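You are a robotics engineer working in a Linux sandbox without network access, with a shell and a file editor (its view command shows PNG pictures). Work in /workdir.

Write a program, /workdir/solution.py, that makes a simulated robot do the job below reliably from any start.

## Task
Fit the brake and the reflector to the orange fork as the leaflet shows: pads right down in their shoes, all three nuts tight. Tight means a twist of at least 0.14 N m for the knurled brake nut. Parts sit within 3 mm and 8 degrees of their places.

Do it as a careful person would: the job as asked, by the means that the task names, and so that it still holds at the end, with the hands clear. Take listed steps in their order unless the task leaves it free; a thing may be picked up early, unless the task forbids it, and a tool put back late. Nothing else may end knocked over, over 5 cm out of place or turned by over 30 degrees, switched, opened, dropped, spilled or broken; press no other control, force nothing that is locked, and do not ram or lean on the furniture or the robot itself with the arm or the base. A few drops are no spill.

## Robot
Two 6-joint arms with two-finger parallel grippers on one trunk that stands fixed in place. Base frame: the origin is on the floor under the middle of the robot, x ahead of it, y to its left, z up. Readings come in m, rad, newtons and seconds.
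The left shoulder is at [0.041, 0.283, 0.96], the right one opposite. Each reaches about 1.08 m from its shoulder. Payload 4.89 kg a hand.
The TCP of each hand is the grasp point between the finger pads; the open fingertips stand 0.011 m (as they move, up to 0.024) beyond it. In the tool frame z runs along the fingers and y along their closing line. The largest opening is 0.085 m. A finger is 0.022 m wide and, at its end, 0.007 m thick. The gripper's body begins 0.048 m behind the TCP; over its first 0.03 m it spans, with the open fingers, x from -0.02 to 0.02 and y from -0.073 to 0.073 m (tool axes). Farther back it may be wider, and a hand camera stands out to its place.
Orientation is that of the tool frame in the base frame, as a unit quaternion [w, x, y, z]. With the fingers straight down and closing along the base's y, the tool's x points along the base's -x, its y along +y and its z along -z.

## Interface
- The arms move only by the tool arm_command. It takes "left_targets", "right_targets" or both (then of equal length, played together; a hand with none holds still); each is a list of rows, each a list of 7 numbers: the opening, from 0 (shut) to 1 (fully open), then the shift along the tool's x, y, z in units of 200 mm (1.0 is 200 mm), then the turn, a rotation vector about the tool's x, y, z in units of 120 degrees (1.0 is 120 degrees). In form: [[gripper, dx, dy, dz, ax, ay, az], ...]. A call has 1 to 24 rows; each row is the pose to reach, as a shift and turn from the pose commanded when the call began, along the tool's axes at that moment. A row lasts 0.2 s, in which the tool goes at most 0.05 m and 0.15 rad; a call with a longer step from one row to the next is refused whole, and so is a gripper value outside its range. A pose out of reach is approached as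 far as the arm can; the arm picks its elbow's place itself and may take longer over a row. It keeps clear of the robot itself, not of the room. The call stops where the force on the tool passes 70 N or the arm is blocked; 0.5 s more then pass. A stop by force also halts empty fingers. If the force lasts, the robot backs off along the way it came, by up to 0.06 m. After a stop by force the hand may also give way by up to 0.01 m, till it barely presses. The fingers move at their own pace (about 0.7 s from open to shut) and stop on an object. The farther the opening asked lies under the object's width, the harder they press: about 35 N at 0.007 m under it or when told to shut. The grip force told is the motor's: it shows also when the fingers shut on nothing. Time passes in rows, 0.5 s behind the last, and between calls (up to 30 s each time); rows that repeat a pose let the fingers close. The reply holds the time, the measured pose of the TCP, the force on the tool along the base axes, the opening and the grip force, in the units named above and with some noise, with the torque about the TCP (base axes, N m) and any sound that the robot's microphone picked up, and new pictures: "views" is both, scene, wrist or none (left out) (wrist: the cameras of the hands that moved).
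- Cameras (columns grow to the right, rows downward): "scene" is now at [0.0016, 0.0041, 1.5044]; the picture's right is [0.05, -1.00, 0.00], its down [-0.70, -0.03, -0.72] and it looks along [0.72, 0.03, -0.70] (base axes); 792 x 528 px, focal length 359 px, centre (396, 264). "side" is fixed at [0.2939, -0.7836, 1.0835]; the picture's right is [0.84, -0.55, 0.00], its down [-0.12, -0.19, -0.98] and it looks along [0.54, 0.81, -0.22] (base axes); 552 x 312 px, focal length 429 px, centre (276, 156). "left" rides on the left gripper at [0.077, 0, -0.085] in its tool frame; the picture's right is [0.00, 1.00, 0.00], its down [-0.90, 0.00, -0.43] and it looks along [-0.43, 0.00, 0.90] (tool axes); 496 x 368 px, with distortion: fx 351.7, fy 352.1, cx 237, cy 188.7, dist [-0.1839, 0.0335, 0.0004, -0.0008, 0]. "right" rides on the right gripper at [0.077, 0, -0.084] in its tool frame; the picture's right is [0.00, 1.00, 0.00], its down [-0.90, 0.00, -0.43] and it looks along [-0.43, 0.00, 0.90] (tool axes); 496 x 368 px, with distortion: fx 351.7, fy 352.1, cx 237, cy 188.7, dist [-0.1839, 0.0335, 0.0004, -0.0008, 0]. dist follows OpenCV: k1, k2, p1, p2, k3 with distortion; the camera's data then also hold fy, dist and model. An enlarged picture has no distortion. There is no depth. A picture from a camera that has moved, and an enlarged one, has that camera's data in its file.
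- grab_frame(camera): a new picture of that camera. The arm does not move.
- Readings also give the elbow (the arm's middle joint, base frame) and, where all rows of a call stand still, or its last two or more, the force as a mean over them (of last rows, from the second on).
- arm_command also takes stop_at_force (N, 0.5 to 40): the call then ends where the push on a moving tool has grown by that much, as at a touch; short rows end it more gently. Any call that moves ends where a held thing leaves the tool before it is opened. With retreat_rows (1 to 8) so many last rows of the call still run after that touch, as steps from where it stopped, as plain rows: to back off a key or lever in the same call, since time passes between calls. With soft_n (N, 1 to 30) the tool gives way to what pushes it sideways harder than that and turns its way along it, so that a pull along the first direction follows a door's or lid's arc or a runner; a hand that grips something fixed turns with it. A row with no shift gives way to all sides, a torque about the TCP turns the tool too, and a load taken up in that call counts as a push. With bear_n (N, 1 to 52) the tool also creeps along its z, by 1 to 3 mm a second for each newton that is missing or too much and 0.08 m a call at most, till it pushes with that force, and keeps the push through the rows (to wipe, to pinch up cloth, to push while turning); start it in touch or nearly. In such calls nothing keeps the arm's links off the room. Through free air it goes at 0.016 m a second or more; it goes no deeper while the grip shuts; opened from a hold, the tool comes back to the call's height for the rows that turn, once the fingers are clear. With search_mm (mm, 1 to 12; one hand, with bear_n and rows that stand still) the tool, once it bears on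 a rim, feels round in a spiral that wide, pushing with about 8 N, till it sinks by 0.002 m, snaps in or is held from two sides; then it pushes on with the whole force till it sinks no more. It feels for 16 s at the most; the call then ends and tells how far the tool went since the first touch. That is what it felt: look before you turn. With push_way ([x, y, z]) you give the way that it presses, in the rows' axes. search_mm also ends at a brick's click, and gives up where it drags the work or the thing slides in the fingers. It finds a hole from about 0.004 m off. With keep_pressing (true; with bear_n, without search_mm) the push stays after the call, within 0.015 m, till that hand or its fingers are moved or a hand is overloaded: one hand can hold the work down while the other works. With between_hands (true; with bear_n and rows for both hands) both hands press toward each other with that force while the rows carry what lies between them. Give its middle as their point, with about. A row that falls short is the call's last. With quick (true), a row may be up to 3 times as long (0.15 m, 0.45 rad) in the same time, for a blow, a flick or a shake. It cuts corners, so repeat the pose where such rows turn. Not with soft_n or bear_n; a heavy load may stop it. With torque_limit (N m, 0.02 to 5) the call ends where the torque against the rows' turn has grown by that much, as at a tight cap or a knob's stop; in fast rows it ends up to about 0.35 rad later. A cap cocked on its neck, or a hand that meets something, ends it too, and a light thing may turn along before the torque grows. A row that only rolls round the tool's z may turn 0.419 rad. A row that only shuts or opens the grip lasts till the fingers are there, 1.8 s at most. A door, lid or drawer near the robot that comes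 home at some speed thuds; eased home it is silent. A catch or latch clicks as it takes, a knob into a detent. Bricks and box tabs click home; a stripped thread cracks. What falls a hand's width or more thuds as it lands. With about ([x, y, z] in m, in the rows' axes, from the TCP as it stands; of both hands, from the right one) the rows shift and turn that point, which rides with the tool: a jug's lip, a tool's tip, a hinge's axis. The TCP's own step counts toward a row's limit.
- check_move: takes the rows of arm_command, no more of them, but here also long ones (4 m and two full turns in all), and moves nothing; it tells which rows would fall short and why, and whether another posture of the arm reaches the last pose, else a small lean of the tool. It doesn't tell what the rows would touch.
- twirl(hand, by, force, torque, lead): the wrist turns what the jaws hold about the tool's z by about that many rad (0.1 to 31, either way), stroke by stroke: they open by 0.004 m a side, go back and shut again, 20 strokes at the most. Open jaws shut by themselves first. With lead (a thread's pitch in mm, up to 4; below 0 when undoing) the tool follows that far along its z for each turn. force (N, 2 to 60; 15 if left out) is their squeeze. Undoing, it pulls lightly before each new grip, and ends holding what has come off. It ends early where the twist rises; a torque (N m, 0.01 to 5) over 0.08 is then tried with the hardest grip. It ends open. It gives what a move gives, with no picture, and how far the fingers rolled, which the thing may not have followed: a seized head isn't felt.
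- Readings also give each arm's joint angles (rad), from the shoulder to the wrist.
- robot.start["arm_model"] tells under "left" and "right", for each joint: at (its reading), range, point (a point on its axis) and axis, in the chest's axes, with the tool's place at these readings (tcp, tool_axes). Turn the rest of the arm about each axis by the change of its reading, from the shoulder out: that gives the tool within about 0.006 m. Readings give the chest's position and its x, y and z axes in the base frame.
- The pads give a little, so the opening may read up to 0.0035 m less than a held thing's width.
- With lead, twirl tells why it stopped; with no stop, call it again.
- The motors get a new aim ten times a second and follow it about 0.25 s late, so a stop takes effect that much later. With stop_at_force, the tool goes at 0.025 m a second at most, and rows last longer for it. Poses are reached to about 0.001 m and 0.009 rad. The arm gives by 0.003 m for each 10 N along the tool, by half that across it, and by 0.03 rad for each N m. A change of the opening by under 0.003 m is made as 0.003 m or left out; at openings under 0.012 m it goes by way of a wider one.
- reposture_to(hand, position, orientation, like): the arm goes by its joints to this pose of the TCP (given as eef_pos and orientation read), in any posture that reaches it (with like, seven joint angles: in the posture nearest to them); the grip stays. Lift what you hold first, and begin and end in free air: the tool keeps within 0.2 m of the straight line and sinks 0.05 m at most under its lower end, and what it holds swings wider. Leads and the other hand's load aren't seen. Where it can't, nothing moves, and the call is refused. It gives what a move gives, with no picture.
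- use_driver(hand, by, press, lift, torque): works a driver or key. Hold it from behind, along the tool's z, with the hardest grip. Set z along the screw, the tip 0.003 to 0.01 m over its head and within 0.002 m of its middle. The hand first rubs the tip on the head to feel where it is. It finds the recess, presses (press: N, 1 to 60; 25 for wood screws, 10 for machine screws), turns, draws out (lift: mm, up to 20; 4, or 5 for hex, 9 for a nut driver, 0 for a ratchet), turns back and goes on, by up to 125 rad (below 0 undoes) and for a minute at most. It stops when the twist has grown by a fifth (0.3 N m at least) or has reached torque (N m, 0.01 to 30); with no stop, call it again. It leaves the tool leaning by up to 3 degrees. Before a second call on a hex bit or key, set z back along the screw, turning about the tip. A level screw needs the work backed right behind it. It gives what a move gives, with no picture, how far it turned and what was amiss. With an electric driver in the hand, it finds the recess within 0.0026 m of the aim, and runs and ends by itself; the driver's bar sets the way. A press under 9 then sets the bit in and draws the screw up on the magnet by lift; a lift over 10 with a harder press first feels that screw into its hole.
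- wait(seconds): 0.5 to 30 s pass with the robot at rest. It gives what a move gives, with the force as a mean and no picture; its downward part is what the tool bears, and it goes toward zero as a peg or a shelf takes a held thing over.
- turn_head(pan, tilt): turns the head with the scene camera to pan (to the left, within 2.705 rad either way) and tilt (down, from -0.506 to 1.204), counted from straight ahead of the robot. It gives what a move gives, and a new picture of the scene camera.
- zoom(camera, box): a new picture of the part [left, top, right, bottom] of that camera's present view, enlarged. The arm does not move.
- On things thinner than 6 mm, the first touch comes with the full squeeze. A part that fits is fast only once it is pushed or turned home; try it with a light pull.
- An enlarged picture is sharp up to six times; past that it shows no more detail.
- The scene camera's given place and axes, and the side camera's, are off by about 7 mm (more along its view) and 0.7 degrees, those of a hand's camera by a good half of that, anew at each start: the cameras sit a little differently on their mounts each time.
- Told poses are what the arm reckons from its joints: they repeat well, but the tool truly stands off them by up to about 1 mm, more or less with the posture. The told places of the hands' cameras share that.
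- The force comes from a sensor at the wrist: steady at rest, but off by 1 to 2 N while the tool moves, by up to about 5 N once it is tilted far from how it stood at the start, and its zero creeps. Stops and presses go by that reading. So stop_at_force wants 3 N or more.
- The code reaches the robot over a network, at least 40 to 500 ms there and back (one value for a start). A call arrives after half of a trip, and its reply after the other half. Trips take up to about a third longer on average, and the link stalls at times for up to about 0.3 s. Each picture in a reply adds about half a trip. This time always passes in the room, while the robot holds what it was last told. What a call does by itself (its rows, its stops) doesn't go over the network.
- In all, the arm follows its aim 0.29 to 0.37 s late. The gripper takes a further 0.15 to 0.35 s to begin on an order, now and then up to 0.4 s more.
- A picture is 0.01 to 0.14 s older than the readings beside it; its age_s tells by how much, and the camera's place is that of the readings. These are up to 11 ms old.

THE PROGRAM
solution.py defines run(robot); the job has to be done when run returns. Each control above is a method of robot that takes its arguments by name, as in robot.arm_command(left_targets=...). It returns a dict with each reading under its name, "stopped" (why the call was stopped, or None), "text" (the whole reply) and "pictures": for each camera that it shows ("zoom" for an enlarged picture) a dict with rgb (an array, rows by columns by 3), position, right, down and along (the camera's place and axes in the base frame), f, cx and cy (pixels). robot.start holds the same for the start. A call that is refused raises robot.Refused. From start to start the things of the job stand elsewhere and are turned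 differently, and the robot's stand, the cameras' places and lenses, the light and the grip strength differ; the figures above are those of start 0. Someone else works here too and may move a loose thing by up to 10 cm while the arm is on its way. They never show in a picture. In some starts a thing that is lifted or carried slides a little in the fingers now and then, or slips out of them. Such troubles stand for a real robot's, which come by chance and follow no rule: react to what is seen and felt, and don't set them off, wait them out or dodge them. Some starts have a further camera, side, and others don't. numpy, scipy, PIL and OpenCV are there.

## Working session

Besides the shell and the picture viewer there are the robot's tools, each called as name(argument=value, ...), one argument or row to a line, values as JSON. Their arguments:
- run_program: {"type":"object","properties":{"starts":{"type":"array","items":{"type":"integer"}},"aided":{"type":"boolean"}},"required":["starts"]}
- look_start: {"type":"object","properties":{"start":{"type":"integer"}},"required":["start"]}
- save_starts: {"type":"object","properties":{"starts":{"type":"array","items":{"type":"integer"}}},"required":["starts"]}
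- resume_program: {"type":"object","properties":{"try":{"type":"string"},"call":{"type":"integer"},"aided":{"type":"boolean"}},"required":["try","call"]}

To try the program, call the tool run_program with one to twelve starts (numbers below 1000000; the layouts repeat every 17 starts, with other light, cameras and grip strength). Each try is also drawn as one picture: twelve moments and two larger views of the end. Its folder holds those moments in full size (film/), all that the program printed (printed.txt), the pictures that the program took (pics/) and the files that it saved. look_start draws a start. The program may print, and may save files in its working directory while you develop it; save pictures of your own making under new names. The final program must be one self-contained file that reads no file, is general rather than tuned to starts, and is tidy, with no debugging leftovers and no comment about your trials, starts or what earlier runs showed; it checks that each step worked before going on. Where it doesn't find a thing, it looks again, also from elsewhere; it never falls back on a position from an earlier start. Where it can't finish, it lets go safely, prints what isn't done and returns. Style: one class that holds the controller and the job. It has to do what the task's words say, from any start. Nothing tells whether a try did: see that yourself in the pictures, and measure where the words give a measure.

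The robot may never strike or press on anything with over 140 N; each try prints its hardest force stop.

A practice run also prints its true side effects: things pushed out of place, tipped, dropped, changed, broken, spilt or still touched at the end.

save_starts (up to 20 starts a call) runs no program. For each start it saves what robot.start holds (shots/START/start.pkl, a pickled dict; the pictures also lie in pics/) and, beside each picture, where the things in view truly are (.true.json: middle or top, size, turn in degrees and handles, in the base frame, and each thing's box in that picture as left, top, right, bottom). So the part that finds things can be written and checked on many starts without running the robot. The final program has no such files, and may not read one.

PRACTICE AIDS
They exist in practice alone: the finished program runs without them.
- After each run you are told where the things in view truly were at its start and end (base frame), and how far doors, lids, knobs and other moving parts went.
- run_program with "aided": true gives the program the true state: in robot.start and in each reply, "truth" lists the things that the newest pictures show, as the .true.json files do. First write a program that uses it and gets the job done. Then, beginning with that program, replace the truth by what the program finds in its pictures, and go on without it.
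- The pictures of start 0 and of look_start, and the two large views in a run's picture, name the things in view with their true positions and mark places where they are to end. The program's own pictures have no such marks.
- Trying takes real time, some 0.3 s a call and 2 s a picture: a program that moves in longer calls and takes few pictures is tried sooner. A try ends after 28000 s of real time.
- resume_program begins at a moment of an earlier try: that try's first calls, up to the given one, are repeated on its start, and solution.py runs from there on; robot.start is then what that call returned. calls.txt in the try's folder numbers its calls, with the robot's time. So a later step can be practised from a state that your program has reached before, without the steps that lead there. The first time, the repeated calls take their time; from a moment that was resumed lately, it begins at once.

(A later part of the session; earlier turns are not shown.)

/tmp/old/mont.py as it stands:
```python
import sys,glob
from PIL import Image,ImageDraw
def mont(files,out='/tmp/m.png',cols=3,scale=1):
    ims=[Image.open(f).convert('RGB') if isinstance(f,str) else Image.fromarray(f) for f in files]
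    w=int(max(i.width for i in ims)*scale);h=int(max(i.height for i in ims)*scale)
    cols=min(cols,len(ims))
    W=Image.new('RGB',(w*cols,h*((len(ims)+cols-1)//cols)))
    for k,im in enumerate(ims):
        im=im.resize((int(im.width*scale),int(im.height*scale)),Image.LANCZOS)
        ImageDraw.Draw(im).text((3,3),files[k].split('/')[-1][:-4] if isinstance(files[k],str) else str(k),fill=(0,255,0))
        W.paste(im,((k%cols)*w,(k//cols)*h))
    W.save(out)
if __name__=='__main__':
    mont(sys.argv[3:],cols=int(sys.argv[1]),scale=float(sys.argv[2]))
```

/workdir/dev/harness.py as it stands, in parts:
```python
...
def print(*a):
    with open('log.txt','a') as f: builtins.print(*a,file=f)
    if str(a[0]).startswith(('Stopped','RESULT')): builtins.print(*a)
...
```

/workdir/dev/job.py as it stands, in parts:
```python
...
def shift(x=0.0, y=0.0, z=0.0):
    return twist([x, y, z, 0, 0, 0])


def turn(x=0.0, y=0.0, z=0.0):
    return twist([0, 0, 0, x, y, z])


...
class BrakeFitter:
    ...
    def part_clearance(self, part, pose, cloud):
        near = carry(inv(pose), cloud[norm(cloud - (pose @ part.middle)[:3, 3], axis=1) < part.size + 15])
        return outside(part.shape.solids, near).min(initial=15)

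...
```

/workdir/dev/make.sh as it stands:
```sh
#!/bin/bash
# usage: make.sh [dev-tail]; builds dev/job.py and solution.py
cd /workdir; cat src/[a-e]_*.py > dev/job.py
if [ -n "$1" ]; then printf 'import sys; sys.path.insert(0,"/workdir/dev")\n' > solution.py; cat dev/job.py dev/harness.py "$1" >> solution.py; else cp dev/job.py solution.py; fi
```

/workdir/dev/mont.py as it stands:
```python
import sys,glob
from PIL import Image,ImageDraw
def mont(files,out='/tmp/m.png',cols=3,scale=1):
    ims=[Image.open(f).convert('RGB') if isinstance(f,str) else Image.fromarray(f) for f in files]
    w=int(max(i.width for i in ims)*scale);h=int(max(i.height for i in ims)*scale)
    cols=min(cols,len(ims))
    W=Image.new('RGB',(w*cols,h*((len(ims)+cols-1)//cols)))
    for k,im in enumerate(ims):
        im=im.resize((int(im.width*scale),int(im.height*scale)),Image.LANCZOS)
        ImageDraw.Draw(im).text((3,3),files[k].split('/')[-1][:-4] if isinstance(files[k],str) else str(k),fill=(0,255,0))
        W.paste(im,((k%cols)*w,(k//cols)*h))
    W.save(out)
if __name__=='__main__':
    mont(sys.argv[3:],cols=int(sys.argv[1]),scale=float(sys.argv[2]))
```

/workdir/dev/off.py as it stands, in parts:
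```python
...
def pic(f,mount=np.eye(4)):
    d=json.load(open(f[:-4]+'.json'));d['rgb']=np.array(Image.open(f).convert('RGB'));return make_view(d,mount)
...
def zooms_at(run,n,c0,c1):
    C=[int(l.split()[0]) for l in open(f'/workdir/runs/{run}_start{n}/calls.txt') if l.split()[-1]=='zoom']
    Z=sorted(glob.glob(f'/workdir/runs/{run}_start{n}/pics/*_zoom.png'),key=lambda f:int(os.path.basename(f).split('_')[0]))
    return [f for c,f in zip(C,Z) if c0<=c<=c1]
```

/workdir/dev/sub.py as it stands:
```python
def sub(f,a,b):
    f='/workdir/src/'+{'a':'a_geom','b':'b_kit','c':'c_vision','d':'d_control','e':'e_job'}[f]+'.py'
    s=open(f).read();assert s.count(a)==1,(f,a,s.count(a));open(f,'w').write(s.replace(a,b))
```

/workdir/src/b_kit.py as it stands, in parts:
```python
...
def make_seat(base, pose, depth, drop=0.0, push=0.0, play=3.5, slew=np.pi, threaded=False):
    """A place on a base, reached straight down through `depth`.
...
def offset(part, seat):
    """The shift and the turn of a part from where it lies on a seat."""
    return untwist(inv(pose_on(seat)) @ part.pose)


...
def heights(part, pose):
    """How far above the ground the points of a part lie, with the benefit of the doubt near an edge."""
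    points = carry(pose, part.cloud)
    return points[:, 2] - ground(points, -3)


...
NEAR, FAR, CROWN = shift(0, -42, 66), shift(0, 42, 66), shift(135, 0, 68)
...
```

```bash
cd /workdir/dev; cat > /tmp/ed.py <<'EOF'
from sub import sub
sub('d','''            least = min(least, heights(load, tool @ self.grip).min(), self.part_clearance(load, tool @ self.grip, cloud))
''','''            held = tool @ self.grip
            least = min(least, heights(load, held).min(), self.part_clearance(load, held, cloud))
''')
sub('e','''                self.origin = make_seat(stand.base, stand.pose @ turn(z=offset(part, stand)[5]), stand.depth, stand.drop)
''','''                as_found = stand.pose @ turn(z=offset(part, stand)[5])
                self.origin = make_seat(stand.base, as_found, stand.depth, stand.drop)
''')
sub('e','''            return [(part, make_seat(self.fork, stud @ shift(z=z), 43 - z, **more)) for part, stud in zip(parts, (FAR, NEAR))]
''','''            return [(part, make_seat(self.fork, stud @ shift(z=z), 43 - z, **more))
                    for part, stud in zip(parts, (FAR, NEAR))]
''')
EOF
PYTHONPATH=. python /tmp/ed.py; cd ..; dev/make.sh; cd dev; time python plancheck.py 5 11 2>&1 | tail -50; time python spotcheck.py 034 306 311 2>&1 | tail
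```

```text
START 5 [935.  15. 739.]
  clamp arm   1.02 r w18 fork [l23 az-9 c-0.4 sp221][l30 az0 c0.5 sp49][ 30. -24.  10.] 0s
  cradle arm  1.58 l w18 rest [l26 az-175 c-0.4 sp103][l30 az180 c0.5 sp10][30. 24. -6.] 2s
  cradle arm  1.04 l w23 fork [l22 az-90 c0.4 sp182][l22 az-90 c0.4 sp32][ 5. -0. 13.] 0s
  pad         2.49 l w12.0 clamp arm [l22 az180 c0.4 sp70][l22 az-0 c0.4 sp16][ 0.  6. 58.] 0s
  pad         1.18 r w12.0 cradle arm [l15 az0 c0.3 sp83][l15 az0 c0.3 sp34][ 0. -4. 60.] 0s
  washer      0.51 r w18 fork [l37 az15 c0.6 sp196][l38 az37 c0.6 sp43][-0. -4.  6.] 1s
  washer      0.49 r w18 fork [l30 az82 c0.5 sp176][l30 az82 c0.5 sp47][-0. -4.  6.] 1s
  sleeve      0.81 r w14 fork [l38 az75 c0.6 sp132][l38 az0 c0.6 sp29][-0.  4. 14.] 4s
  sleeve      0.53 r w14 fork [l22 az8 c0.4 sp134][l22 az-23 c0.4 sp35][-0.  5. 13.] 3s
  booster     1.77 l w18.5 fork [l38 az-90 c0.6 sp92][l38 az-90 c0.6 sp50][ 34. -50.  11.] 0s
  nut         0.31 l w18 fork [l37 az-98 c0.6 sp132][l38 az-30 c0.6 sp57][-0.  3. 12.] 1s
     strokes left swing 40 lean 36 az -25 camz -0.6 spare 54 0s
  nut         0.27 l w18 fork [l22 az-98 c0.4 sp92][l22 az-30 c0.4 sp86][-0.  0.  9.] 1s
     strokes left swing 40 lean 6 az -25 camz -0.1 spare 14 0s
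  reflector   0.88 r w52 fork [l30 az90 c0.5 sp48][l30 az90 c0.5 sp37][36.  0.  6.] 0s
  nut         0.27 r w18 fork [l22 az-165 c0.4 sp47][l22 az75 c0.4 sp47][-0.  0.  9.] 1s
     strokes right swing 35 lean 36 az 60 camz 0.6 spare 101 1s
START 11 [985.  15. 739.]
  clamp arm   0.91 r w18 fork [l10 az91 c-0.1 sp231][l38 az0 c0.6 sp23][ 30. -23.   3.] 0s
  cradle arm  0.51 l w18 board [l29 az74 c0.5 sp168][l28 az-135 c0.5 sp105][30. 19.  6.] 5s
  cradle arm  1.26 l w18 rest [l40 az45 c-0.6 sp263][l15 az180 c0.3 sp31][30. 24.  5.] 2s
  cradle arm  1.45 l w23 fork [l45 az-75 c0.7 sp175][l45 az-75 c0.7 sp52][ 3.  1. 14.] 0s
  pad         0.15 l w7.9 pocket [l15 az90 c0.3 sp111][l15 az-90 c0.3 sp153][-0.  0. 53.] 2s
  pad         1.90 r w12.0 clamp arm [l52 az-0 c0.8 sp79][l52 az-0 c0.8 sp42][-0. -6. 63.] 0s
  pad         1.97 r w12.0 cradle arm [l22 az0 c0.4 sp68][l22 az0 c0.4 sp17][ 0. -5. 60.] 0s
  washer      0.72 r w18 fork [l52 az-23 c0.8 sp104][l52 az38 c0.8 sp26][-0.  2.  7.] 0s
  washer      0.49 r w18 fork [l30 az-23 c0.5 sp122][l30 az0 c0.5 sp39][-0.  4.  6.] 1s
  sleeve      1.00 r w14 fork [l52 az-15 c0.8 sp81][l52 az37 c0.8 sp26][-0. -2. 15.] 2s
  sleeve      0.62 r w14 fork [l30 az52 c0.5 sp117][l30 az-0 c0.5 sp39][-0. -4. 14.] 3s
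  booster     3.50 l w18.5 fork [l38 az-75 c0.6 sp85][l38 az-75 c0.6 sp29][ 47. -47.  15.] 1s
  nut         0.95 l w18 fork [l52 az15 c0.8 sp132][l52 az-30 c0.8 sp42][-0. -3. 13.] 0s
     strokes left swing 35 lean 54 az -25 camz -0.8 spare 43 0s
  nut         0.30 l w18 fork [l30 az-75 c0.5 sp96][l30 az-30 c0.5 sp65][-0.  4. 12.] 1s
     strokes left swing 40 lean 24 az -25 camz -0.4 spare 44 0s
  reflector   3.74 r w36 fork [l15 az0 c-0.3 sp82][l15 az0 c-0.3 sp43][ 46. -19.   7.] 1s
  nut         0.28 r w18 fork [l30 az82 c0.5 sp162][l30 az60 c0.5 sp37][-0. -4. 10.] 1s
     strokes right swing 35 lean 48 az 50 camz -0.7 spare 89 0s
 cradle arm [np.float64(0.65)] err [-0.17  0.2   0.94] 16s
 maxrss 265MB
START 311
   hunt [0.21 0.2 ]
 jig [ 1.11 -2.86  1.    0.    0.   -0.01] 0s
   hunt [0.18 0.14]
 kit [-0.16 -0.02 -1.05  0.    0.    0.  ]
 clamp arm [np.float64(0.48)] err [ 0.39 -0.92 -0.23] 14s
 cradle arm [np.float64(0.62)] err [-1.42  0.73  0.3 ] 16s
 maxrss 265MB
real	0m21.590s
user	0m38.384s
sys	0m0.346s

real	0m36.204s
user	1m10.163s
sys	0m0.359s
```

```bash
cd /workdir; dev/make.sh; cp -r src src_ctx11a; cp solution.py solution_037.py
python -c "import ast;ast.parse(open('solution.py').read())"; head -3 solution.py; tail -3 solution.py
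```

```text
"""Fit the rim brake and the reflector to the fork in its jig.

Lengths are in mm, angles in rad, and a pose is a 4 x 4 matrix. The kit's frame

def run(robot):
    BrakeFitter(robot).work()
```

run_program(
  starts=[510,512,513,515,516,517,519,520,521,522,525,526],
)

```text
start 510: the program ran to its end; ended at 1753 s after 858 calls; force stops 0; side effects: none; picture: runs/037_start510/film.png
truly, at the start (base frame, m): cradle brake arm middle [0.73, 0.344, 0.743], turned 16.0 degrees; clamp brake arm middle [0.689, -0.215, 0.745], turned -92.0 degrees; brake pad middle [0.71, 0.13, 0.769], turned -90.0 degrees; boss washer middle [0.7, 0.03, 0.752], turned -90.0 degrees; booster sleeve middle [0.755, 0.03, 0.757], turned -90.0 degrees; brake pad middle [0.71, 0.085, 0.769], turned -90.0 degrees; boss washer middle [0.7, -0.018, 0.752], turned -90.0 degrees; booster sleeve middle [0.755, -0.018, 0.757], turned -90.0 degrees; brake booster middle [0.885, 0.309, 0.753], turned -90.0 degrees; white reflector middle [0.885, -0.393, 0.754], turned -90.0 degrees; knurled brake nut middle [0.725, -0.085, 0.756], turned -90.0 degrees; knurled brake nut middle [0.725, -0.135, 0.756], turned -90.0 degrees; knurled brake nut middle [0.725, -0.185, 0.756], turned -83.0 degrees; brake board middle [0.81, -0.035, 0.759], turned -90.0 degrees; fork jig middle [0.885, -0.038, 0.793], turned -90.0 degrees
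truly, at the end (base frame, m): cradle brake arm middle [0.846, -0.084, 0.796], turned -91.0 degrees; clamp brake arm middle [0.925, -0.081, 0.797], turned -88.0 degrees; brake pad middle [0.904, -0.066, 0.803], turned 92.0 degrees; boss washer middle [0.927, -0.036, 0.822], turned 76.0 degrees; booster sleeve middle [0.927, -0.036, 0.829], turned -120.0 degrees; brake pad middle [0.866, -0.066, 0.803], turned -91.0 degrees; boss washer middle [0.843, -0.035, 0.822], turned 104.0 degrees; booster sleeve middle [0.843, -0.035, 0.829], turned -103.0 degrees; brake booster middle [0.885, -0.076, 0.838], turned -90.0 degrees; white reflector middle [0.885, -0.197, 0.812], turned -90.0 degrees; knurled brake nut middle [0.927, -0.036, 0.845], turned -74.0 degrees; knurled brake nut middle [0.843, -0.035, 0.845], turned -126.0 degrees; knurled brake nut middle [0.885, -0.17, 0.815], turned -112.0 degrees

start 512: the program ran to its end; ended at 2079 s after 1026 calls; force stops 0; side effects: none; picture: runs/037_start512/film.png
truly, at the start (base frame, m): cradle brake arm middle [0.792, 0.508, 0.743], turned 44.0 degrees; clamp brake arm middle [0.712, -0.169, 0.742], turned 48.0 degrees; brake pad middle [0.76, 0.28, 0.769], turned -90.0 degrees; boss washer middle [0.75, 0.18, 0.752], turned -90.0 degrees; booster sleeve middle [0.805, 0.18, 0.757], turned -90.0 degrees; brake pad middle [0.76, 0.235, 0.769], turned -90.0 degrees; boss washer middle [0.75, 0.132, 0.752], turned -90.0 degrees; booster sleeve middle [0.805, 0.132, 0.757], turned -90.0 degrees; brake booster middle [0.935, 0.459, 0.753], turned -90.0 degrees; white reflector middle [0.935, -0.243, 0.754], turned -90.0 degrees; knurled brake nut middle [0.775, 0.065, 0.756], turned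 -90.0 degrees; knurled brake nut middle [0.775, 0.015, 0.756], turned -90.0 degrees; knurled brake nut middle [0.775, -0.035, 0.756], turned -90.0 degrees
truly, at the end (base frame, m): cradle brake arm middle [0.899, 0.065, 0.796], turned -90.0 degrees; clamp brake arm middle [0.977, 0.069, 0.797], turned -89.0 degrees; brake pad middle [0.957, 0.084, 0.803], turned 90.0 degrees; boss washer middle [0.98, 0.114, 0.822], turned 42.0 degrees; booster sleeve middle [0.979, 0.114, 0.829], turned -94.0 degrees; brake pad middle [0.92, 0.083, 0.803], turned -90.0 degrees; boss washer middle [0.896, 0.113, 0.822], turned 60.0 degrees; booster sleeve middle [0.895, 0.113, 0.829], turned -129.0 degrees; brake booster middle [0.938, 0.073, 0.838], turned -89.0 degrees; white reflector middle [0.939, -0.048, 0.812], turned -90.0 degrees; knurled brake nut middle [0.98, 0.115, 0.845], turned 160.0 degrees; knurled brake nut middle [0.896, 0.114, 0.845], turned -119.0 degrees; knurled brake nut middle [0.939, -0.02, 0.815], turned 72.0 degrees

start 513: the program ran to its end; ended at 2069 s after 925 calls; force stops 0; side effects: none; picture: runs/037_start513/film.png
truly, at the start (base frame, m): cradle brake arm middle [0.804, 0.413, 0.743], turned 159.0 degrees; clamp brake arm middle [0.715, -0.052, 0.741], turned -99.0 degrees; brake pad middle [0.76, 0.23, 0.769], turned -90.0 degrees; boss washer middle [0.75, 0.13, 0.752], turned -90.0 degrees; booster sleeve middle [0.805, 0.13, 0.757], turned -90.0 degrees; brake pad middle [0.76, 0.185, 0.769], turned -90.0 degrees; booster sleeve middle [0.805, 0.082, 0.757], turned -90.0 degrees; brake booster middle [0.935, 0.409, 0.753], turned -90.0 degrees; white reflector middle [0.935, -0.293, 0.754],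 turned -90.0 degrees; knurled brake nut middle [0.775, 0.015, 0.756], turned -90.0 degrees; knurled brake nut middle [0.775, -0.035, 0.756], turned -90.0 degrees; knurled brake nut middle [0.775, -0.085, 0.756], turned -90.0 degrees
truly, at the end (base frame, m): cradle brake arm middle [0.896, 0.016, 0.796], turned -91.0 degrees; clamp brake arm middle [0.974, 0.019, 0.797], turned -89.0 degrees; brake pad middle [0.953, 0.034, 0.803], turned 91.0 degrees; boss washer middle [0.977, 0.064, 0.822], turned -35.0 degrees; booster sleeve middle [0.977, 0.064, 0.829], turned -60.0 degrees; brake pad middle [0.917, 0.034, 0.803], turned -91.0 degrees; booster sleeve middle [0.893, 0.064, 0.829], turned -133.0 degrees; brake booster middle [0.935, 0.024, 0.837], turned -90.0 degrees; white reflector middle [0.935, -0.097, 0.812], turned -91.0 degrees; knurled brake nut middle [0.977, 0.065, 0.845], turned -58.0 degrees; knurled brake nut middle [0.893, 0.065, 0.845], turned -140.0 degrees; knurled brake nut middle [0.935, -0.069, 0.815], turned -117.0 degrees

start 515: the program ran to its end; ended at 2116 s after 882 calls; force stops 0; side effects: none; picture: runs/037_start515/film.png
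truly, at the start (base frame, m): cradle brake arm middle [0.76, 0.319, 0.743], turned 78.0 degrees; clamp brake arm middle [0.861, -0.406, 0.738], turned 100.0 degrees; brake pad middle [0.76, 0.18, 0.769], turned -90.0 degrees; boss washer middle [0.75, 0.08, 0.752], turned -90.0 degrees; booster sleeve middle [0.805, 0.08, 0.757], turned -90.0 degrees; brake pad middle [0.76, 0.135, 0.769], turned -90.0 degrees; boss washer middle [0.75, 0.032, 0.752], turned -90.0 degrees; booster sleeve middle [0.805, 0.032, 0.757], turned -90.0 degrees; brake booster middle [0.935, 0.359, 0.753], turned -90.0 degrees; white reflector middle [0.935, -0.343, 0.754], turned -90.0 degrees; knurled brake nut middle [0.775, -0.035, 0.756], turned -90.0 degrees; knurled brake nut middle [0.775, -0.085, 0.756], turned -90.0 degrees; knurled brake nut middle [0.775, -0.135, 0.756], turned -90.0 degrees
truly, at the end (base frame, m): cradle brake arm middle [0.896, -0.034, 0.796], turned -91.0 degrees; clamp brake arm middle [0.974, -0.031, 0.797], turned -90.0 degrees; brake pad middle [0.954, -0.016, 0.803], turned 90.0 degrees; brake pad middle [0.916, -0.016, 0.803], turned -91.0 degrees; boss washer middle [0.893, 0.014, 0.822], turned 65.0 degrees; booster sleeve middle [0.893, 0.014, 0.829], turned -115.0 degrees; brake booster middle [0.935, -0.026, 0.838], turned -90.0 degrees; white reflector middle [0.935, -0.147, 0.812], turned -91.0 degrees; knurled brake nut middle [0.977, 0.015, 0.845], turned -48.0 degrees; knurled brake nut middle [0.893, 0.015, 0.845], turned -134.0 degrees; knurled brake nut middle [0.935, -0.119, 0.815], turned -110.0 degrees

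start 516: the program ran to its end; ended at 2114 s after 843 calls; force stops 0; side effects: none; picture: runs/037_start516/film.png
truly, at the start (base frame, m): cradle brake arm middle [0.797, 0.383, 0.767], turned -147.0 degrees; clamp brake arm middle [0.81, -0.311, 0.745], turned 36.0 degrees; brake pad middle [0.76, 0.23, 0.769], turned -90.0 degrees; boss washer middle [0.75, 0.13, 0.752], turned -90.0 degrees; booster sleeve middle [0.805, 0.13, 0.757], turned -90.0 degrees; brake pad middle [0.76, 0.185, 0.769], turned -90.0 degrees; boss washer middle [0.75, 0.082, 0.752], turned -90.0 degrees; booster sleeve middle [0.805, 0.082, 0.757], turned -90.0 degrees; brake booster middle [0.935, 0.409, 0.753], turned -90.0 degrees; white reflector middle [0.935, -0.293, 0.754], turned -90.0 degrees; knurled brake nut middle [0.775, 0.015, 0.756], turned -90.0 degrees; knurled brake nut middle [0.775, -0.035, 0.756], turned -90.0 degrees; knurled brake nut middle [0.775, -0.085, 0.756], turned -90.0 degrees
truly, at the end (base frame, m): cradle brake arm middle [0.898, 0.016, 0.796], turned -90.0 degrees; clamp brake arm middle [0.975, 0.019, 0.797], turned -89.0 degrees; brake pad middle [0.955, 0.034, 0.803], turned 90.0 degrees; boss washer middle [0.978, 0.065, 0.822], turned -36.0 degrees; booster sleeve middle [0.978, 0.065, 0.829], turned -66.0 degrees; brake pad middle [0.918, 0.034, 0.803], turned -90.0 degrees; boss washer middle [0.894, 0.064, 0.822], turned 15.0 degrees; booster sleeve middle [0.894, 0.064, 0.829], turned -131.0 degrees; brake booster middle [0.936, 0.024, 0.838], turned -90.0 degrees; white reflector middle [0.937, -0.097, 0.812], turned -91.0 degrees; knurled brake nut middle [0.978, 0.065, 0.845], turned -86.0 degrees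; knurled brake nut middle [0.894, 0.064, 0.845], turned -133.0 degrees; knurled brake nut middle [0.937, -0.07, 0.815], turned -130.0 degrees

start 517: the program ran to its end; ended at 2135 s after 918 calls; force stops 0; side effects: none; picture: runs/037_start517/film.png
truly, at the start (base frame, m): cradle brake arm middle [0.737, 0.343, 0.77], turned 122.0 degrees; clamp brake arm middle [0.761, -0.267, 0.77], turned -13.0 degrees; brake pad middle [0.71, 0.23, 0.769], turned -90.0 degrees; boss washer middle [0.7, 0.13, 0.752], turned -90.0 degrees; booster sleeve middle [0.755, 0.13, 0.757], turned -90.0 degrees; brake pad middle [0.71, 0.185, 0.769], turned -90.0 degrees; boss washer middle [0.7, 0.082, 0.752], turned -90.0 degrees; booster sleeve middle [0.755, 0.082, 0.757], turned -90.0 degrees; brake booster middle [0.885, 0.409, 0.753], turned -90.0 degrees; white reflector middle [0.885, -0.293, 0.754], turned -90.0 degrees; knurled brake nut middle [0.725, 0.015, 0.756], turned -90.0 degrees; knurled brake nut middle [0.725, -0.035, 0.756], turned -90.0 degrees; knurled brake nut middle [0.725, -0.085, 0.756], turned -90.0 degrees
truly, at the end (base frame, m): cradle brake arm middle [0.847, 0.017, 0.796], turned -90.0 degrees; clamp brake arm middle [0.925, 0.019, 0.797], turned -88.0 degrees; brake pad middle [0.904, 0.034, 0.803], turned 92.0 degrees; boss washer middle [0.927, 0.064, 0.822], turned 68.0 degrees; booster sleeve middle [0.927, 0.064, 0.829], turned -76.0 degrees; brake pad middle [0.866, 0.034, 0.803], turned -92.0 degrees; boss washer middle [0.843, 0.064, 0.822], turned 76.0 degrees; booster sleeve middle [0.843, 0.065, 0.829], turned -72.0 degrees; brake booster middle [0.885, 0.024, 0.837], turned -90.0 degrees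; white reflector middle [0.885, -0.097, 0.812], turned -91.0 degrees; knurled brake nut middle [0.927, 0.065, 0.845], turned -107.0 degrees; knurled brake nut middle [0.843, 0.065, 0.845], turned -93.0 degrees; knurled brake nut middle [0.885, -0.069, 0.815], turned -96.0 degrees

start 519: the program ran to its end; ended at 2598 s after 1149 calls; force stops 0; side effects: none; picture: runs/037_start519/film.png
truly, at the start (base frame, m): cradle brake arm middle [0.722, 0.313, 0.743], turned -12.0 degrees; clamp brake arm middle [0.72, -0.149, 0.741], turned -66.0 degrees; brake pad middle [0.76, 0.18, 0.769], turned -90.0 degrees; boss washer middle [0.75, 0.08, 0.752], turned -90.0 degrees; booster sleeve middle [0.805, 0.08, 0.757], turned -90.0 degrees; brake pad middle [0.76, 0.135, 0.769], turned -90.0 degrees; boss washer middle [0.75, 0.032, 0.752], turned -90.0 degrees; booster sleeve middle [0.805, 0.032, 0.757], turned -90.0 degrees; brake booster middle [0.935, 0.359, 0.753], turned -90.0 degrees; white reflector middle [0.935, -0.343, 0.754], turned -90.0 degrees; knurled brake nut middle [0.775, -0.035, 0.756], turned -90.0 degrees; knurled brake nut middle [0.775, -0.085, 0.756], turned -90.0 degrees; knurled brake nut middle [0.775, -0.135, 0.756], turned -90.0 degrees
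truly, at the end (base frame, m): cradle brake arm middle [0.897, -0.033, 0.796], turned -90.0 degrees; clamp brake arm middle [0.974, -0.03, 0.797], turned -90.0 degrees; brake pad middle [0.954, -0.015, 0.803], turned -90.0 degrees; boss washer middle [0.978, 0.015, 0.822], turned -6.0 degrees; booster sleeve middle [0.977, 0.015, 0.829], turned -59.0 degrees; brake pad middle [0.917, -0.015, 0.803], turned -91.0 degrees; boss washer middle [0.893, 0.015, 0.822], turned 66.0 degrees; booster sleeve middle [0.893, 0.015, 0.829], turned -114.0 degrees; brake booster middle [0.935, -0.026, 0.838], turned -90.0 degrees; white reflector middle [0.936, -0.147, 0.812], turned -90.0 degrees; knurled brake nut middle [0.978, 0.015, 0.845], turned -63.0 degrees; knurled brake nut middle [0.894, 0.015, 0.845], turned -133.0 degrees; knurled brake nut middle [0.936, -0.119, 0.815], turned -126.0 degrees

start 520: the program ran to its end; ended at 1890 s after 879 calls; force stops 0; side effects: none; picture: runs/037_start520/film.png
truly, at the start (base frame, m): cradle brake arm middle [0.787, 0.385, 0.743], turned 90.0 degrees; clamp brake arm middle [0.699, -0.204, 0.745], turned -104.0 degrees; brake pad middle [0.71, 0.28, 0.769], turned -90.0 degrees; boss washer middle [0.7, 0.18, 0.752], turned -90.0 degrees; booster sleeve middle [0.755, 0.18, 0.757], turned -90.0 degrees; brake pad middle [0.71, 0.235, 0.769], turned -90.0 degrees; boss washer middle [0.7, 0.132, 0.752], turned -90.0 degrees; booster sleeve middle [0.755, 0.132, 0.757], turned -90.0 degrees; brake booster middle [0.885, 0.459, 0.753], turned -90.0 degrees; white reflector middle [0.885, -0.243, 0.754], turned -90.0 degrees; knurled brake nut middle [0.725, 0.065, 0.756], turned -90.0 degrees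; knurled brake nut middle [0.725, 0.015, 0.756], turned -90.0 degrees; knurled brake nut middle [0.725, -0.035, 0.756], turned -90.0 degrees
truly, at the end (base frame, m): cradle brake arm middle [0.847, 0.067, 0.796], turned -90.0 degrees; clamp brake arm middle [0.925, 0.07, 0.797], turned -88.0 degrees; brake pad middle [0.905, 0.084, 0.803], turned 89.0 degrees; boss washer middle [0.928, 0.115, 0.822], turned 46.0 degrees; booster sleeve middle [0.927, 0.115, 0.829], turned -145.0 degrees; brake pad middle [0.867, 0.085, 0.803], turned -90.0 degrees; boss washer middle [0.844, 0.115, 0.822], turned 60.0 degrees; booster sleeve middle [0.843, 0.115, 0.829], turned -121.0 degrees; brake booster middle [0.885, 0.074, 0.838], turned -90.0 degrees; white reflector middle [0.886, -0.047, 0.812], turned -91.0 degrees; knurled brake nut middle [0.928, 0.115, 0.845], turned -136.0 degrees; knurled brake nut middle [0.844, 0.115, 0.845], turned -90.0 degrees; knurled brake nut middle [0.886, -0.019, 0.815], turned -88.0 degrees

start 521: the program ran to its end; ended at 2421 s after 1129 calls; force stops 0; side effects: none; picture: runs/037_start521/film.png
truly, at the start (base frame, m): cradle brake arm middle [0.826, 0.404, 0.743], turned 179.0 degrees; clamp brake arm middle [0.745, -0.298, 0.741], turned -128.0 degrees; brake pad middle [0.81, 0.18, 0.769], turned -90.0 degrees; boss washer middle [0.8, 0.08, 0.752], turned -90.0 degrees; booster sleeve middle [0.855, 0.08, 0.757], turned -90.0 degrees; brake pad middle [0.81, 0.135, 0.769], turned -90.0 degrees; boss washer middle [0.8, 0.032, 0.752], turned -90.0 degrees; booster sleeve middle [0.855, 0.032, 0.757], turned -90.0 degrees; brake booster middle [0.985, 0.359, 0.753], turned -90.0 degrees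; white reflector middle [0.985, -0.343, 0.754], turned -90.0 degrees; knurled brake nut middle [0.825, -0.035, 0.756], turned -90.0 degrees; knurled brake nut middle [0.825, -0.085, 0.756], turned -90.0 degrees; knurled brake nut middle [0.825, -0.135, 0.756], turned -90.0 degrees
truly, at the end (base frame, m): cradle brake arm middle [0.946, -0.034, 0.796], turned -91.0 degrees; clamp brake arm middle [1.024, -0.031, 0.797], turned -89.0 degrees; brake pad middle [1.004, -0.016, 0.803], turned 91.0 degrees; boss washer middle [1.027, 0.014, 0.822], turned -7.0 degrees; booster sleeve middle [1.026, 0.014, 0.829], turned -24.0 degrees; brake pad middle [0.966, -0.016, 0.803], turned -91.0 degrees; boss washer middle [0.943, 0.014, 0.822], turned 29.0 degrees; booster sleeve middle [0.943, 0.015, 0.829], turned 7.0 degrees; brake booster middle [0.984, -0.026, 0.838], turned -90.0 degrees; white reflector middle [0.985, -0.343, 0.754], turned -90.0 degrees; knurled brake nut middle [1.027, 0.014, 0.845], turned -47.0 degrees; knurled brake nut middle [0.825, -0.086, 0.756], turned -90.0 degrees; knurled brake nut middle [0.825, -0.136, 0.756], turned -90.0 degrees
Stopped: the fork can't be made out. Not fitted: nut, nut, nut, reflector

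start 522: the program ran to its end; ended at 2434 s after 1128 calls; force stops 0; side effects: none; picture: runs/037_start522/film.png
truly, at the start (base frame, m): cradle brake arm middle [0.785, 0.35, 0.764], turned 91.0 degrees; clamp brake arm middle [0.803, -0.301, 0.772], turned -128.0 degrees; brake pad middle [0.76, 0.18, 0.769], turned -90.0 degrees; boss washer middle [0.75, 0.08, 0.752], turned -90.0 degrees; booster sleeve middle [0.805, 0.08, 0.757], turned -90.0 degrees; brake pad middle [0.76, 0.135, 0.769], turned -90.0 degrees; boss washer middle [0.75, 0.032, 0.752], turned -90.0 degrees; booster sleeve middle [0.805, 0.032, 0.757], turned -90.0 degrees; brake booster middle [0.935, 0.359, 0.753], turned -90.0 degrees; white reflector middle [0.935, -0.343, 0.754], turned -90.0 degrees; knurled brake nut middle [0.775, -0.035, 0.756], turned -90.0 degrees; knurled brake nut middle [0.775, -0.085, 0.756], turned -90.0 degrees; knurled brake nut middle [0.775, -0.135, 0.756], turned -90.0 degrees
truly, at the end (base frame, m): cradle brake arm middle [0.897, -0.034, 0.796], turned -91.0 degrees; clamp brake arm middle [0.974, -0.031, 0.797], turned -89.0 degrees; brake pad middle [0.954, -0.016, 0.803], turned 90.0 degrees; boss washer middle [0.977, 0.014, 0.822], turned -8.0 degrees; booster sleeve middle [0.977, 0.014, 0.829], turned -56.0 degrees; brake pad middle [0.917, -0.016, 0.803], turned -95.0 degrees; boss washer middle [0.893, 0.014, 0.822], turned 73.0 degrees; booster sleeve middle [0.893, 0.014, 0.829], turned -116.0 degrees; brake booster middle [0.935, -0.026, 0.838], turned -90.0 degrees; white reflector middle [0.935, -0.147, 0.812], turned -91.0 degrees; knurled brake nut middle [0.977, 0.014, 0.845], turned -47.0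 degrees; knurled brake nut middle [0.893, 0.014, 0.845], turned -137.0 degrees; knurled brake nut middle [0.935, -0.12, 0.815], turned -116.0 degrees

start 525: the program ran to its end; ended at 1910 s after 965 calls; force stops 0; side effects: none; picture: runs/037_start525/film.png
truly, at the start (base frame, m): cradle brake arm middle [0.734, 0.479, 0.743], turned 132.0 degrees; clamp brake arm middle [0.713, -0.181, 0.74], turned 81.0 degrees; brake pad middle [0.76, 0.28, 0.769], turned -90.0 degrees; boss washer middle [0.75, 0.18, 0.752], turned -90.0 degrees; booster sleeve middle [0.805, 0.18, 0.757], turned -90.0 degrees; brake pad middle [0.76, 0.235, 0.769], turned -90.0 degrees; boss washer middle [0.75, 0.132, 0.752], turned -90.0 degrees; booster sleeve middle [0.805, 0.132, 0.757], turned -90.0 degrees; brake booster middle [0.935, 0.459, 0.753], turned -90.0 degrees; white reflector middle [0.935, -0.243, 0.754], turned -90.0 degrees; knurled brake nut middle [0.775, 0.065, 0.756], turned -90.0 degrees; knurled brake nut middle [0.775, 0.015, 0.756], turned -90.0 degrees; knurled brake nut middle [0.775, -0.035, 0.756], turned -90.0 degrees
truly, at the end (base frame, m): cradle brake arm middle [0.899, 0.065, 0.796], turned -90.0 degrees; clamp brake arm middle [0.977, 0.069, 0.797], turned -88.0 degrees; brake pad middle [0.957, 0.083, 0.803], turned 92.0 degrees; boss washer middle [0.979, 0.114, 0.822], turned 73.0 degrees; booster sleeve middle [0.979, 0.114, 0.829], turned -137.0 degrees; brake pad middle [0.919, 0.083, 0.803], turned -90.0 degrees; boss washer middle [0.895, 0.113, 0.822], turned 68.0 degrees; booster sleeve middle [0.895, 0.113, 0.829], turned -142.0 degrees; brake booster middle [0.937, 0.073, 0.838], turned -90.0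 degrees; white reflector middle [0.938, -0.048, 0.812], turned -89.0 degrees; knurled brake nut middle [0.979, 0.114, 0.845], turned -77.0 degrees; knurled brake nut middle [0.895, 0.113, 0.845], turned -86.0 degrees; knurled brake nut middle [0.938, -0.02, 0.815], turned -143.0 degrees
A nut may not be tight: the fingers slipped on it at 0.136 N m.

start 526: the program ran to its end; ended at 1920 s after 884 calls; force stops 0; side effects: none; picture: runs/037_start526/film.png
truly, at the start (base frame, m): cradle brake arm middle [0.755, 0.436, 0.743], turned 68.0 degrees; clamp brake arm middle [0.791, -0.239, 0.742], turned 124.0 degrees; brake pad middle [0.76, 0.33, 0.769], turned -90.0 degrees; boss washer middle [0.75, 0.23, 0.752], turned -90.0 degrees; booster sleeve middle [0.805, 0.23, 0.757], turned -90.0 degrees; brake pad middle [0.76, 0.285, 0.769], turned -90.0 degrees; boss washer middle [0.75, 0.182, 0.752], turned -90.0 degrees; booster sleeve middle [0.805, 0.182, 0.757], turned -90.0 degrees; brake booster middle [0.935, 0.509, 0.753], turned -90.0 degrees; white reflector middle [0.935, -0.193, 0.754], turned -90.0 degrees; knurled brake nut middle [0.775, 0.115, 0.756], turned -90.0 degrees; knurled brake nut middle [0.775, 0.065, 0.756], turned -90.0 degrees; knurled brake nut middle [0.775, 0.015, 0.756], turned -90.0 degrees; brake board middle [0.86, 0.165, 0.759], turned -90.0 degrees; fork jig middle [0.935, 0.162, 0.793], turned -90.0 degrees
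truly, at the end (base frame, m): cradle brake arm middle [0.897, 0.116, 0.796], turned -91.0 degrees; clamp brake arm middle [0.974, 0.119, 0.797], turned -90.0 degrees; brake pad middle [0.954, 0.134, 0.803], turned 90.0 degrees; boss washer middle [0.977, 0.164, 0.822], turned 16.0 degrees; booster sleeve middle [0.977, 0.164, 0.829], turned -164.0 degrees; brake pad middle [0.916, 0.133, 0.803], turned -91.0 degrees; boss washer middle [0.894, 0.164, 0.822], turned 27.0 degrees; booster sleeve middle [0.893, 0.164, 0.829], turned -113.0 degrees; brake booster middle [0.935, 0.124, 0.837], turned -90.0 degrees; white reflector middle [0.936, 0.003, 0.812], turned -91.0 degrees; knurled brake nut middle [0.978, 0.164, 0.845], turned 126.0 degrees; knurled brake nut middle [0.894, 0.164, 0.845], turned -144.0 degrees; knurled brake nut middle [0.936, 0.03, 0.815], turned 41.0 degrees
```

```bash
cd /workdir; ls runs/037_start521 | head; wc -l runs/037_start521/calls.txt; sed -n 1,3p runs/037_start521/calls.txt | cut -c1-400; ls runs/037_start521/pics | wc -l; ls runs/037_start521/pics | tail -5; cat dev/off.py
```

```text
calls.txt
film
film.png
pics
printed.txt
solution.py
1129 runs/037_start521/calls.txt
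1 4.8 s arm_command
2 6.1 s arm_command
3 10.7 s arm_command
618
990_zoom.png
997_zoom.json
997_zoom.png
999_zoom.json
999_zoom.png
# offline helpers
import sys,os,pickle,json,time; sys.path.insert(0,'/workdir/dev')
import job; from job import *
from mont import mont
np.set_printoptions(precision=2,suppress=True,linewidth=170)
def old(run,hand):
    S=[p for p in pickle.load(open(f'/workdir/runs/{run}/shots.pkl','rb')) if p['hand']==hand and 'dist' not in p]
    x=np.load(f'/workdir/runs/{run}/cal_{hand}.npy')*[1000,1000,1000,1,1,1];out=[]
    for p in S:
        v=make_view(p,twist(x));v.tag=p['tag'];out.append(v)
    return out
def truth(start): return json.load(open(f'/workdir/shots/{start%17}/pics/000_scene.true.json'))['things']
def draw(view,items,up=1.5,crop=25,screens=()):
    im=cv2.resize((255*(view.rgb/255.)**.75).astype('u1'),None,fx=up,fy=up,interpolation=cv2.INTER_CUBIC);U=[np.zeros((0,2))]
    for n,(m,T) in enumerate(items):
        k=visible(view,m,T,screens);uv=(project(view,carry(T,m.points[k]))+.5)*up-.5;U.append(uv)
        for u,v in uv: cv2.circle(im,(int(u*16),int(v*16)),12,[(0,255,0),(0,255,255),(255,0,255)][n%3],-1,cv2.LINE_AA,4)
    U=np.vstack(U)
    if crop and len(U):
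        a=np.maximum(U.min(0)-crop,0).astype(int);b=np.maximum(U.max(0)+crop,1).astype(int);im=im[a[1]:b[1],a[0]:b[0]]
    return im
def euler(T): return Rotation.from_matrix(T[:3,:3]).as_euler('ZYX',degrees=True)
from PIL import Image
def pic(f,mount=np.eye(4)):
    d=json.load(open(f[:-4]+'.json'));d['rgb']=np.array(Image.open(f).convert('RGB'));return make_view(d,mount)
import glob,re
class R0:
    def __init__(s,n): s.start=pickle.load(open(f'/workdir/shots/{n%17}/start.pkl','rb'))
def states(run,n): return sorted(int(re.search(r'state(\d+)',f)[1]) for f in glob.glob(f'/workdir/runs/{run}_start{n}/state*.pkl'))
def load(run,n,c=None):
    j=BrakeFitter(R0(n));c=c or states(run,n)[0];d,parts,_,_=pickle.load(open(f'/workdir/runs/{run}_start{n}/state{c}.pkl','rb'));j.__dict__.update(d)
    for p,(p.pose,p.fitted,p.last_seen,held) in zip(j.parts,parts): pass
    return j
def zooms(run,n,c0,c1):
    return [f for f in sorted(glob.glob(f'/workdir/runs/{run}_start{n}/pics/*_zoom.png')) if c0<=int(os.path.basename(f).split('_')[0])<=c1]
def zooms_at(run,n,c0,c1):
    C=[int(l.split()[0]) for l in open(f'/workdir/runs/{run}_start{n}/calls.txt') if l.split()[-1]=='zoom']
    Z=sorted(glob.glob(f'/workdir/runs/{run}_start{n}/pics/*_zoom.png'),key=lambda f:int(os.path.basename(f).split('_')[0]))
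    return [f for c,f in zip(C,Z) if c0<=c<=c1]
```

View /workdir/runs/037_start521/film.png

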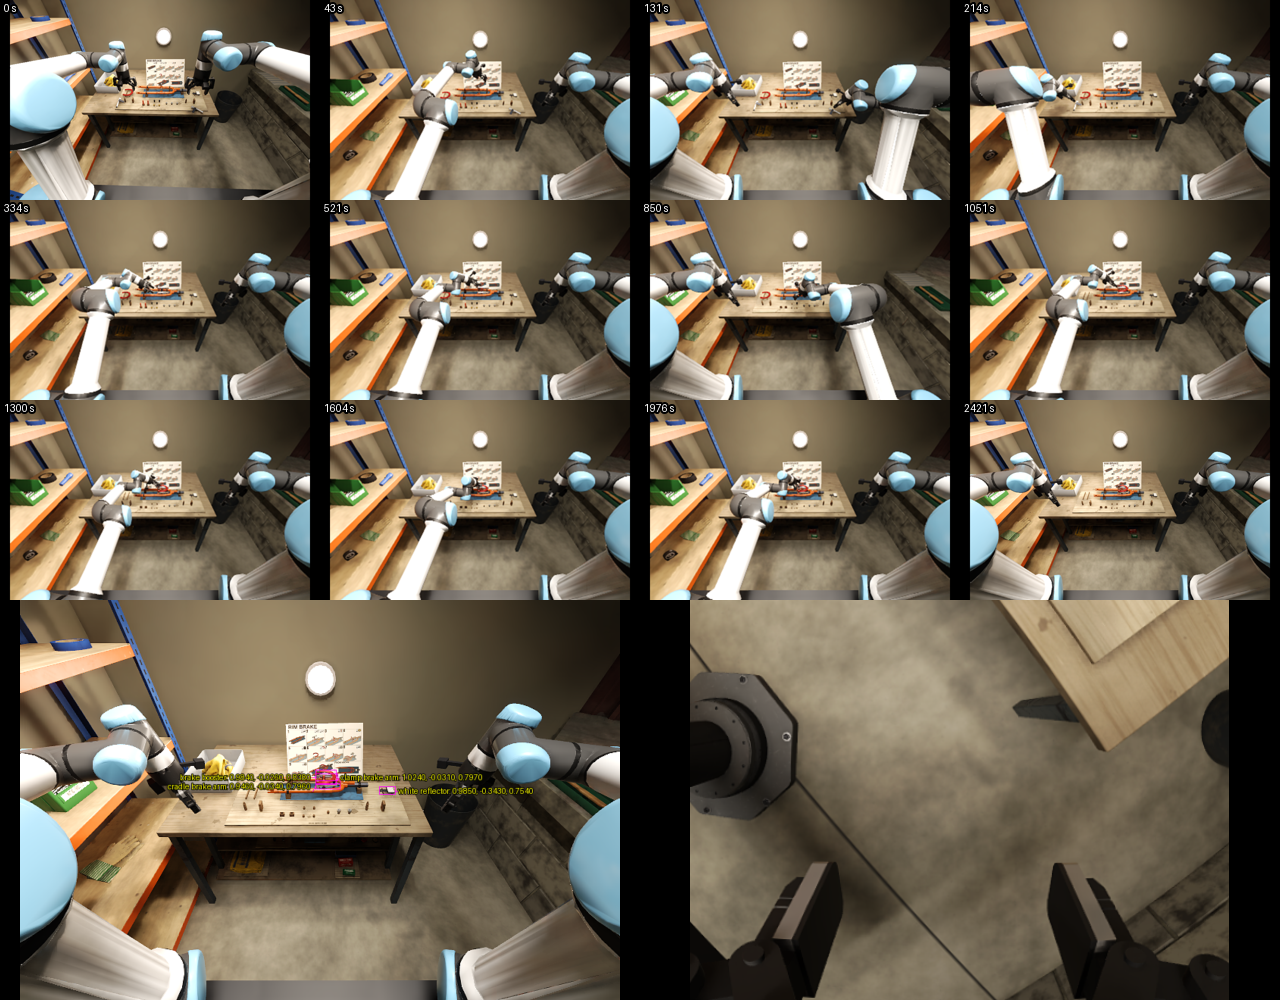

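```bash
cd /workdir/dev; awk '{printf "%s", ($4=="zoom"?"Z":"."); if($1%100==0) print " "$1" "$2}' ../runs/037_start521/calls.txt; echo; cat > /tmp/v.py <<'EOF'
from off import *
Z=zooms_at('037',521,1090,1129);print(Z)
mont([(255*(pic(f).rgb/255.)**.75).astype('u1') for f in Z[-12:]],cols=4,scale=.7)
EOF
PYTHONPATH=. python /tmp/v.py
```

```text
......Z.Z.Z.Z.Z.Z.Z.Z.Z.Z.Z..Z.Z.Z.Z.Z.Z.Z.Z.Z.Z.Z.Z.Z..Z......Z.ZZ.........Z.Z....Z.Z..Z.........Z. 100 248.9
ZZ...........Z.Z.Z.Z.Z......Z.ZZ............Z.Z.Z.Z...Z.......Z.ZZ................Z.Z..Z.Z...Z...... 200 450.3
Z.ZZ...................Z.Z....Z.Z.Z.........Z.Z..Z.Z...Z......Z.ZZ......................Z.Z...Z.Z... 300 664.4
Z........Z.ZZ.......Z.Z.Z.Z..Z........Z.ZZ.......Z.Z.Z.Z...Z........Z.ZZ.......Z.Z.Z.Z...Z.........Z 400 891.6
.ZZ........Z.Z..Z.Z.Z......Z.ZZ...............Z.Z.Z.Z.Z.......Z.ZZ............Z.Z.Z.Z.Z............. 500 1095.3
................................................................................................Z.Z. 600 1377.7
...Z.Z.Z.Z.Z.Z......Z.Z....Z.Z.Z.Z.Z.Z......Z.Z....Z.Z.Z.Z.Z.Z......Z.Z....Z.Z.Z.Z.Z.Z......Z.Z....Z 700 1576.2
.Z.Z.Z.Z.Z......Z.Z....Z.Z.Z.Z.Z.Z......Z.Z....Z.Z.Z.Z.Z.Z......Z.Z....Z.Z.Z.Z.Z.Z......Z.Z....Z.Z.Z 800 1770.9
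.Z.Z.Z......Z.Z....Z.Z.Z.Z.Z.Z......Z.Z....Z.Z.Z.Z.Z.Z......Z.Z....Z.Z.Z.Z.Z.Z......Z.Z....Z.Z.Z.Z.Z 900 1967.1
.Z......Z.Z....Z.Z.Z.Z.Z.Z......Z.Z....Z.Z.Z.Z.Z.Z......Z.Z....Z.Z.Z.Z.Z.Z......Z.Z....Z.Z.Z.Z.Z.Z.. 1000 2165.8
....Z.Z....Z.Z.Z.Z.Z.Z......Z.Z....Z.Z.Z.Z.Z.Z......Z.Z....Z.Z.Z.Z.Z.Z......Z.Z....Z.Z.Z.Z.Z.Z...... 1100 2363.3
Z.Z....Z.Z.Z.Z.Z.Z......Z.Z..Traceback (most recent call last):
  File "/tmp/v.py", line 1, in <module>
    from off import *
  File "/workdir/dev/off.py", line 3, in <module>
    import job; from job import *
    ^^^^^^^^^^
  File "/workdir/dev/job.py", line 12, in <module>
    import cv2
ModuleNotFoundError: No module named 'cv2'
```

View /tmp/m.png

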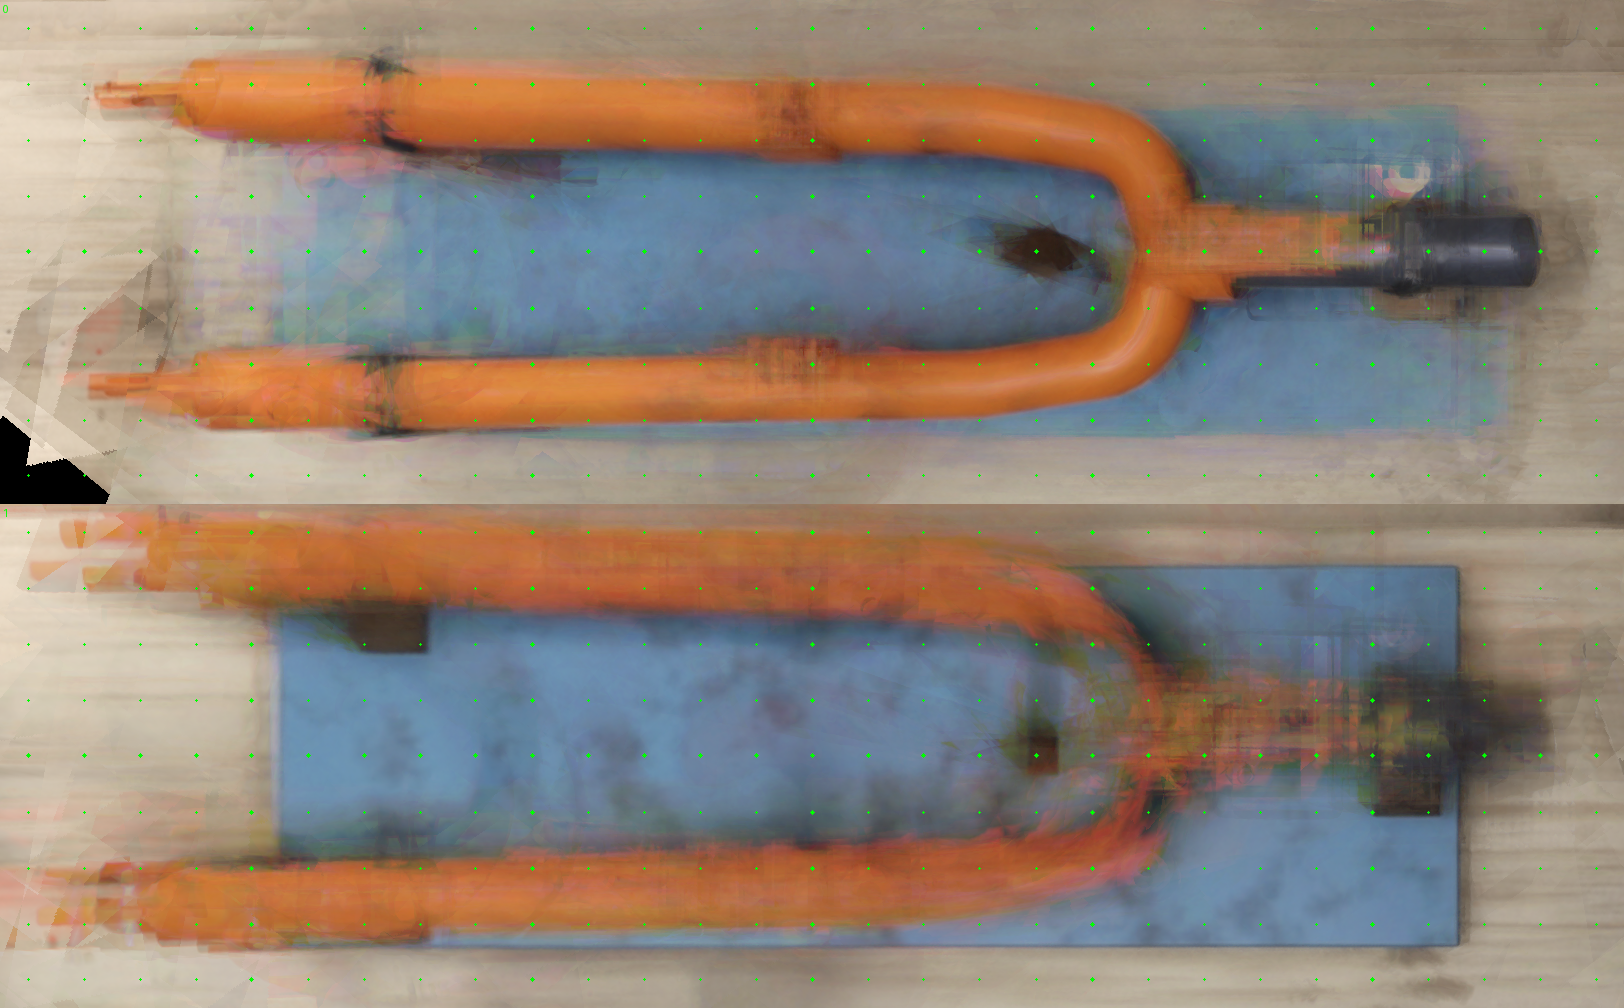

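```bash
cd /workdir/dev; cat > v5.py <<'EOF'
from off import *
Z=zooms_at('037',521,1105,1129);print(Z)
mont([(255*(pic(f).rgb/255.)**.75).astype('u1') for f in Z[-8:]],cols=4,scale=.8)
EOF
python v5.py
```

```text
['/workdir/runs/037_start521/pics/1175_zoom.png', '/workdir/runs/037_start521/pics/1177_zoom.png', '/workdir/runs/037_start521/pics/1179_zoom.png', '/workdir/runs/037_start521/pics/1181_zoom.png', '/workdir/runs/037_start521/pics/1183_zoom.png', '/workdir/runs/037_start521/pics/1185_zoom.png', '/workdir/runs/037_start521/pics/1192_zoom.png', '/workdir/runs/037_start521/pics/1194_zoom.png']
```

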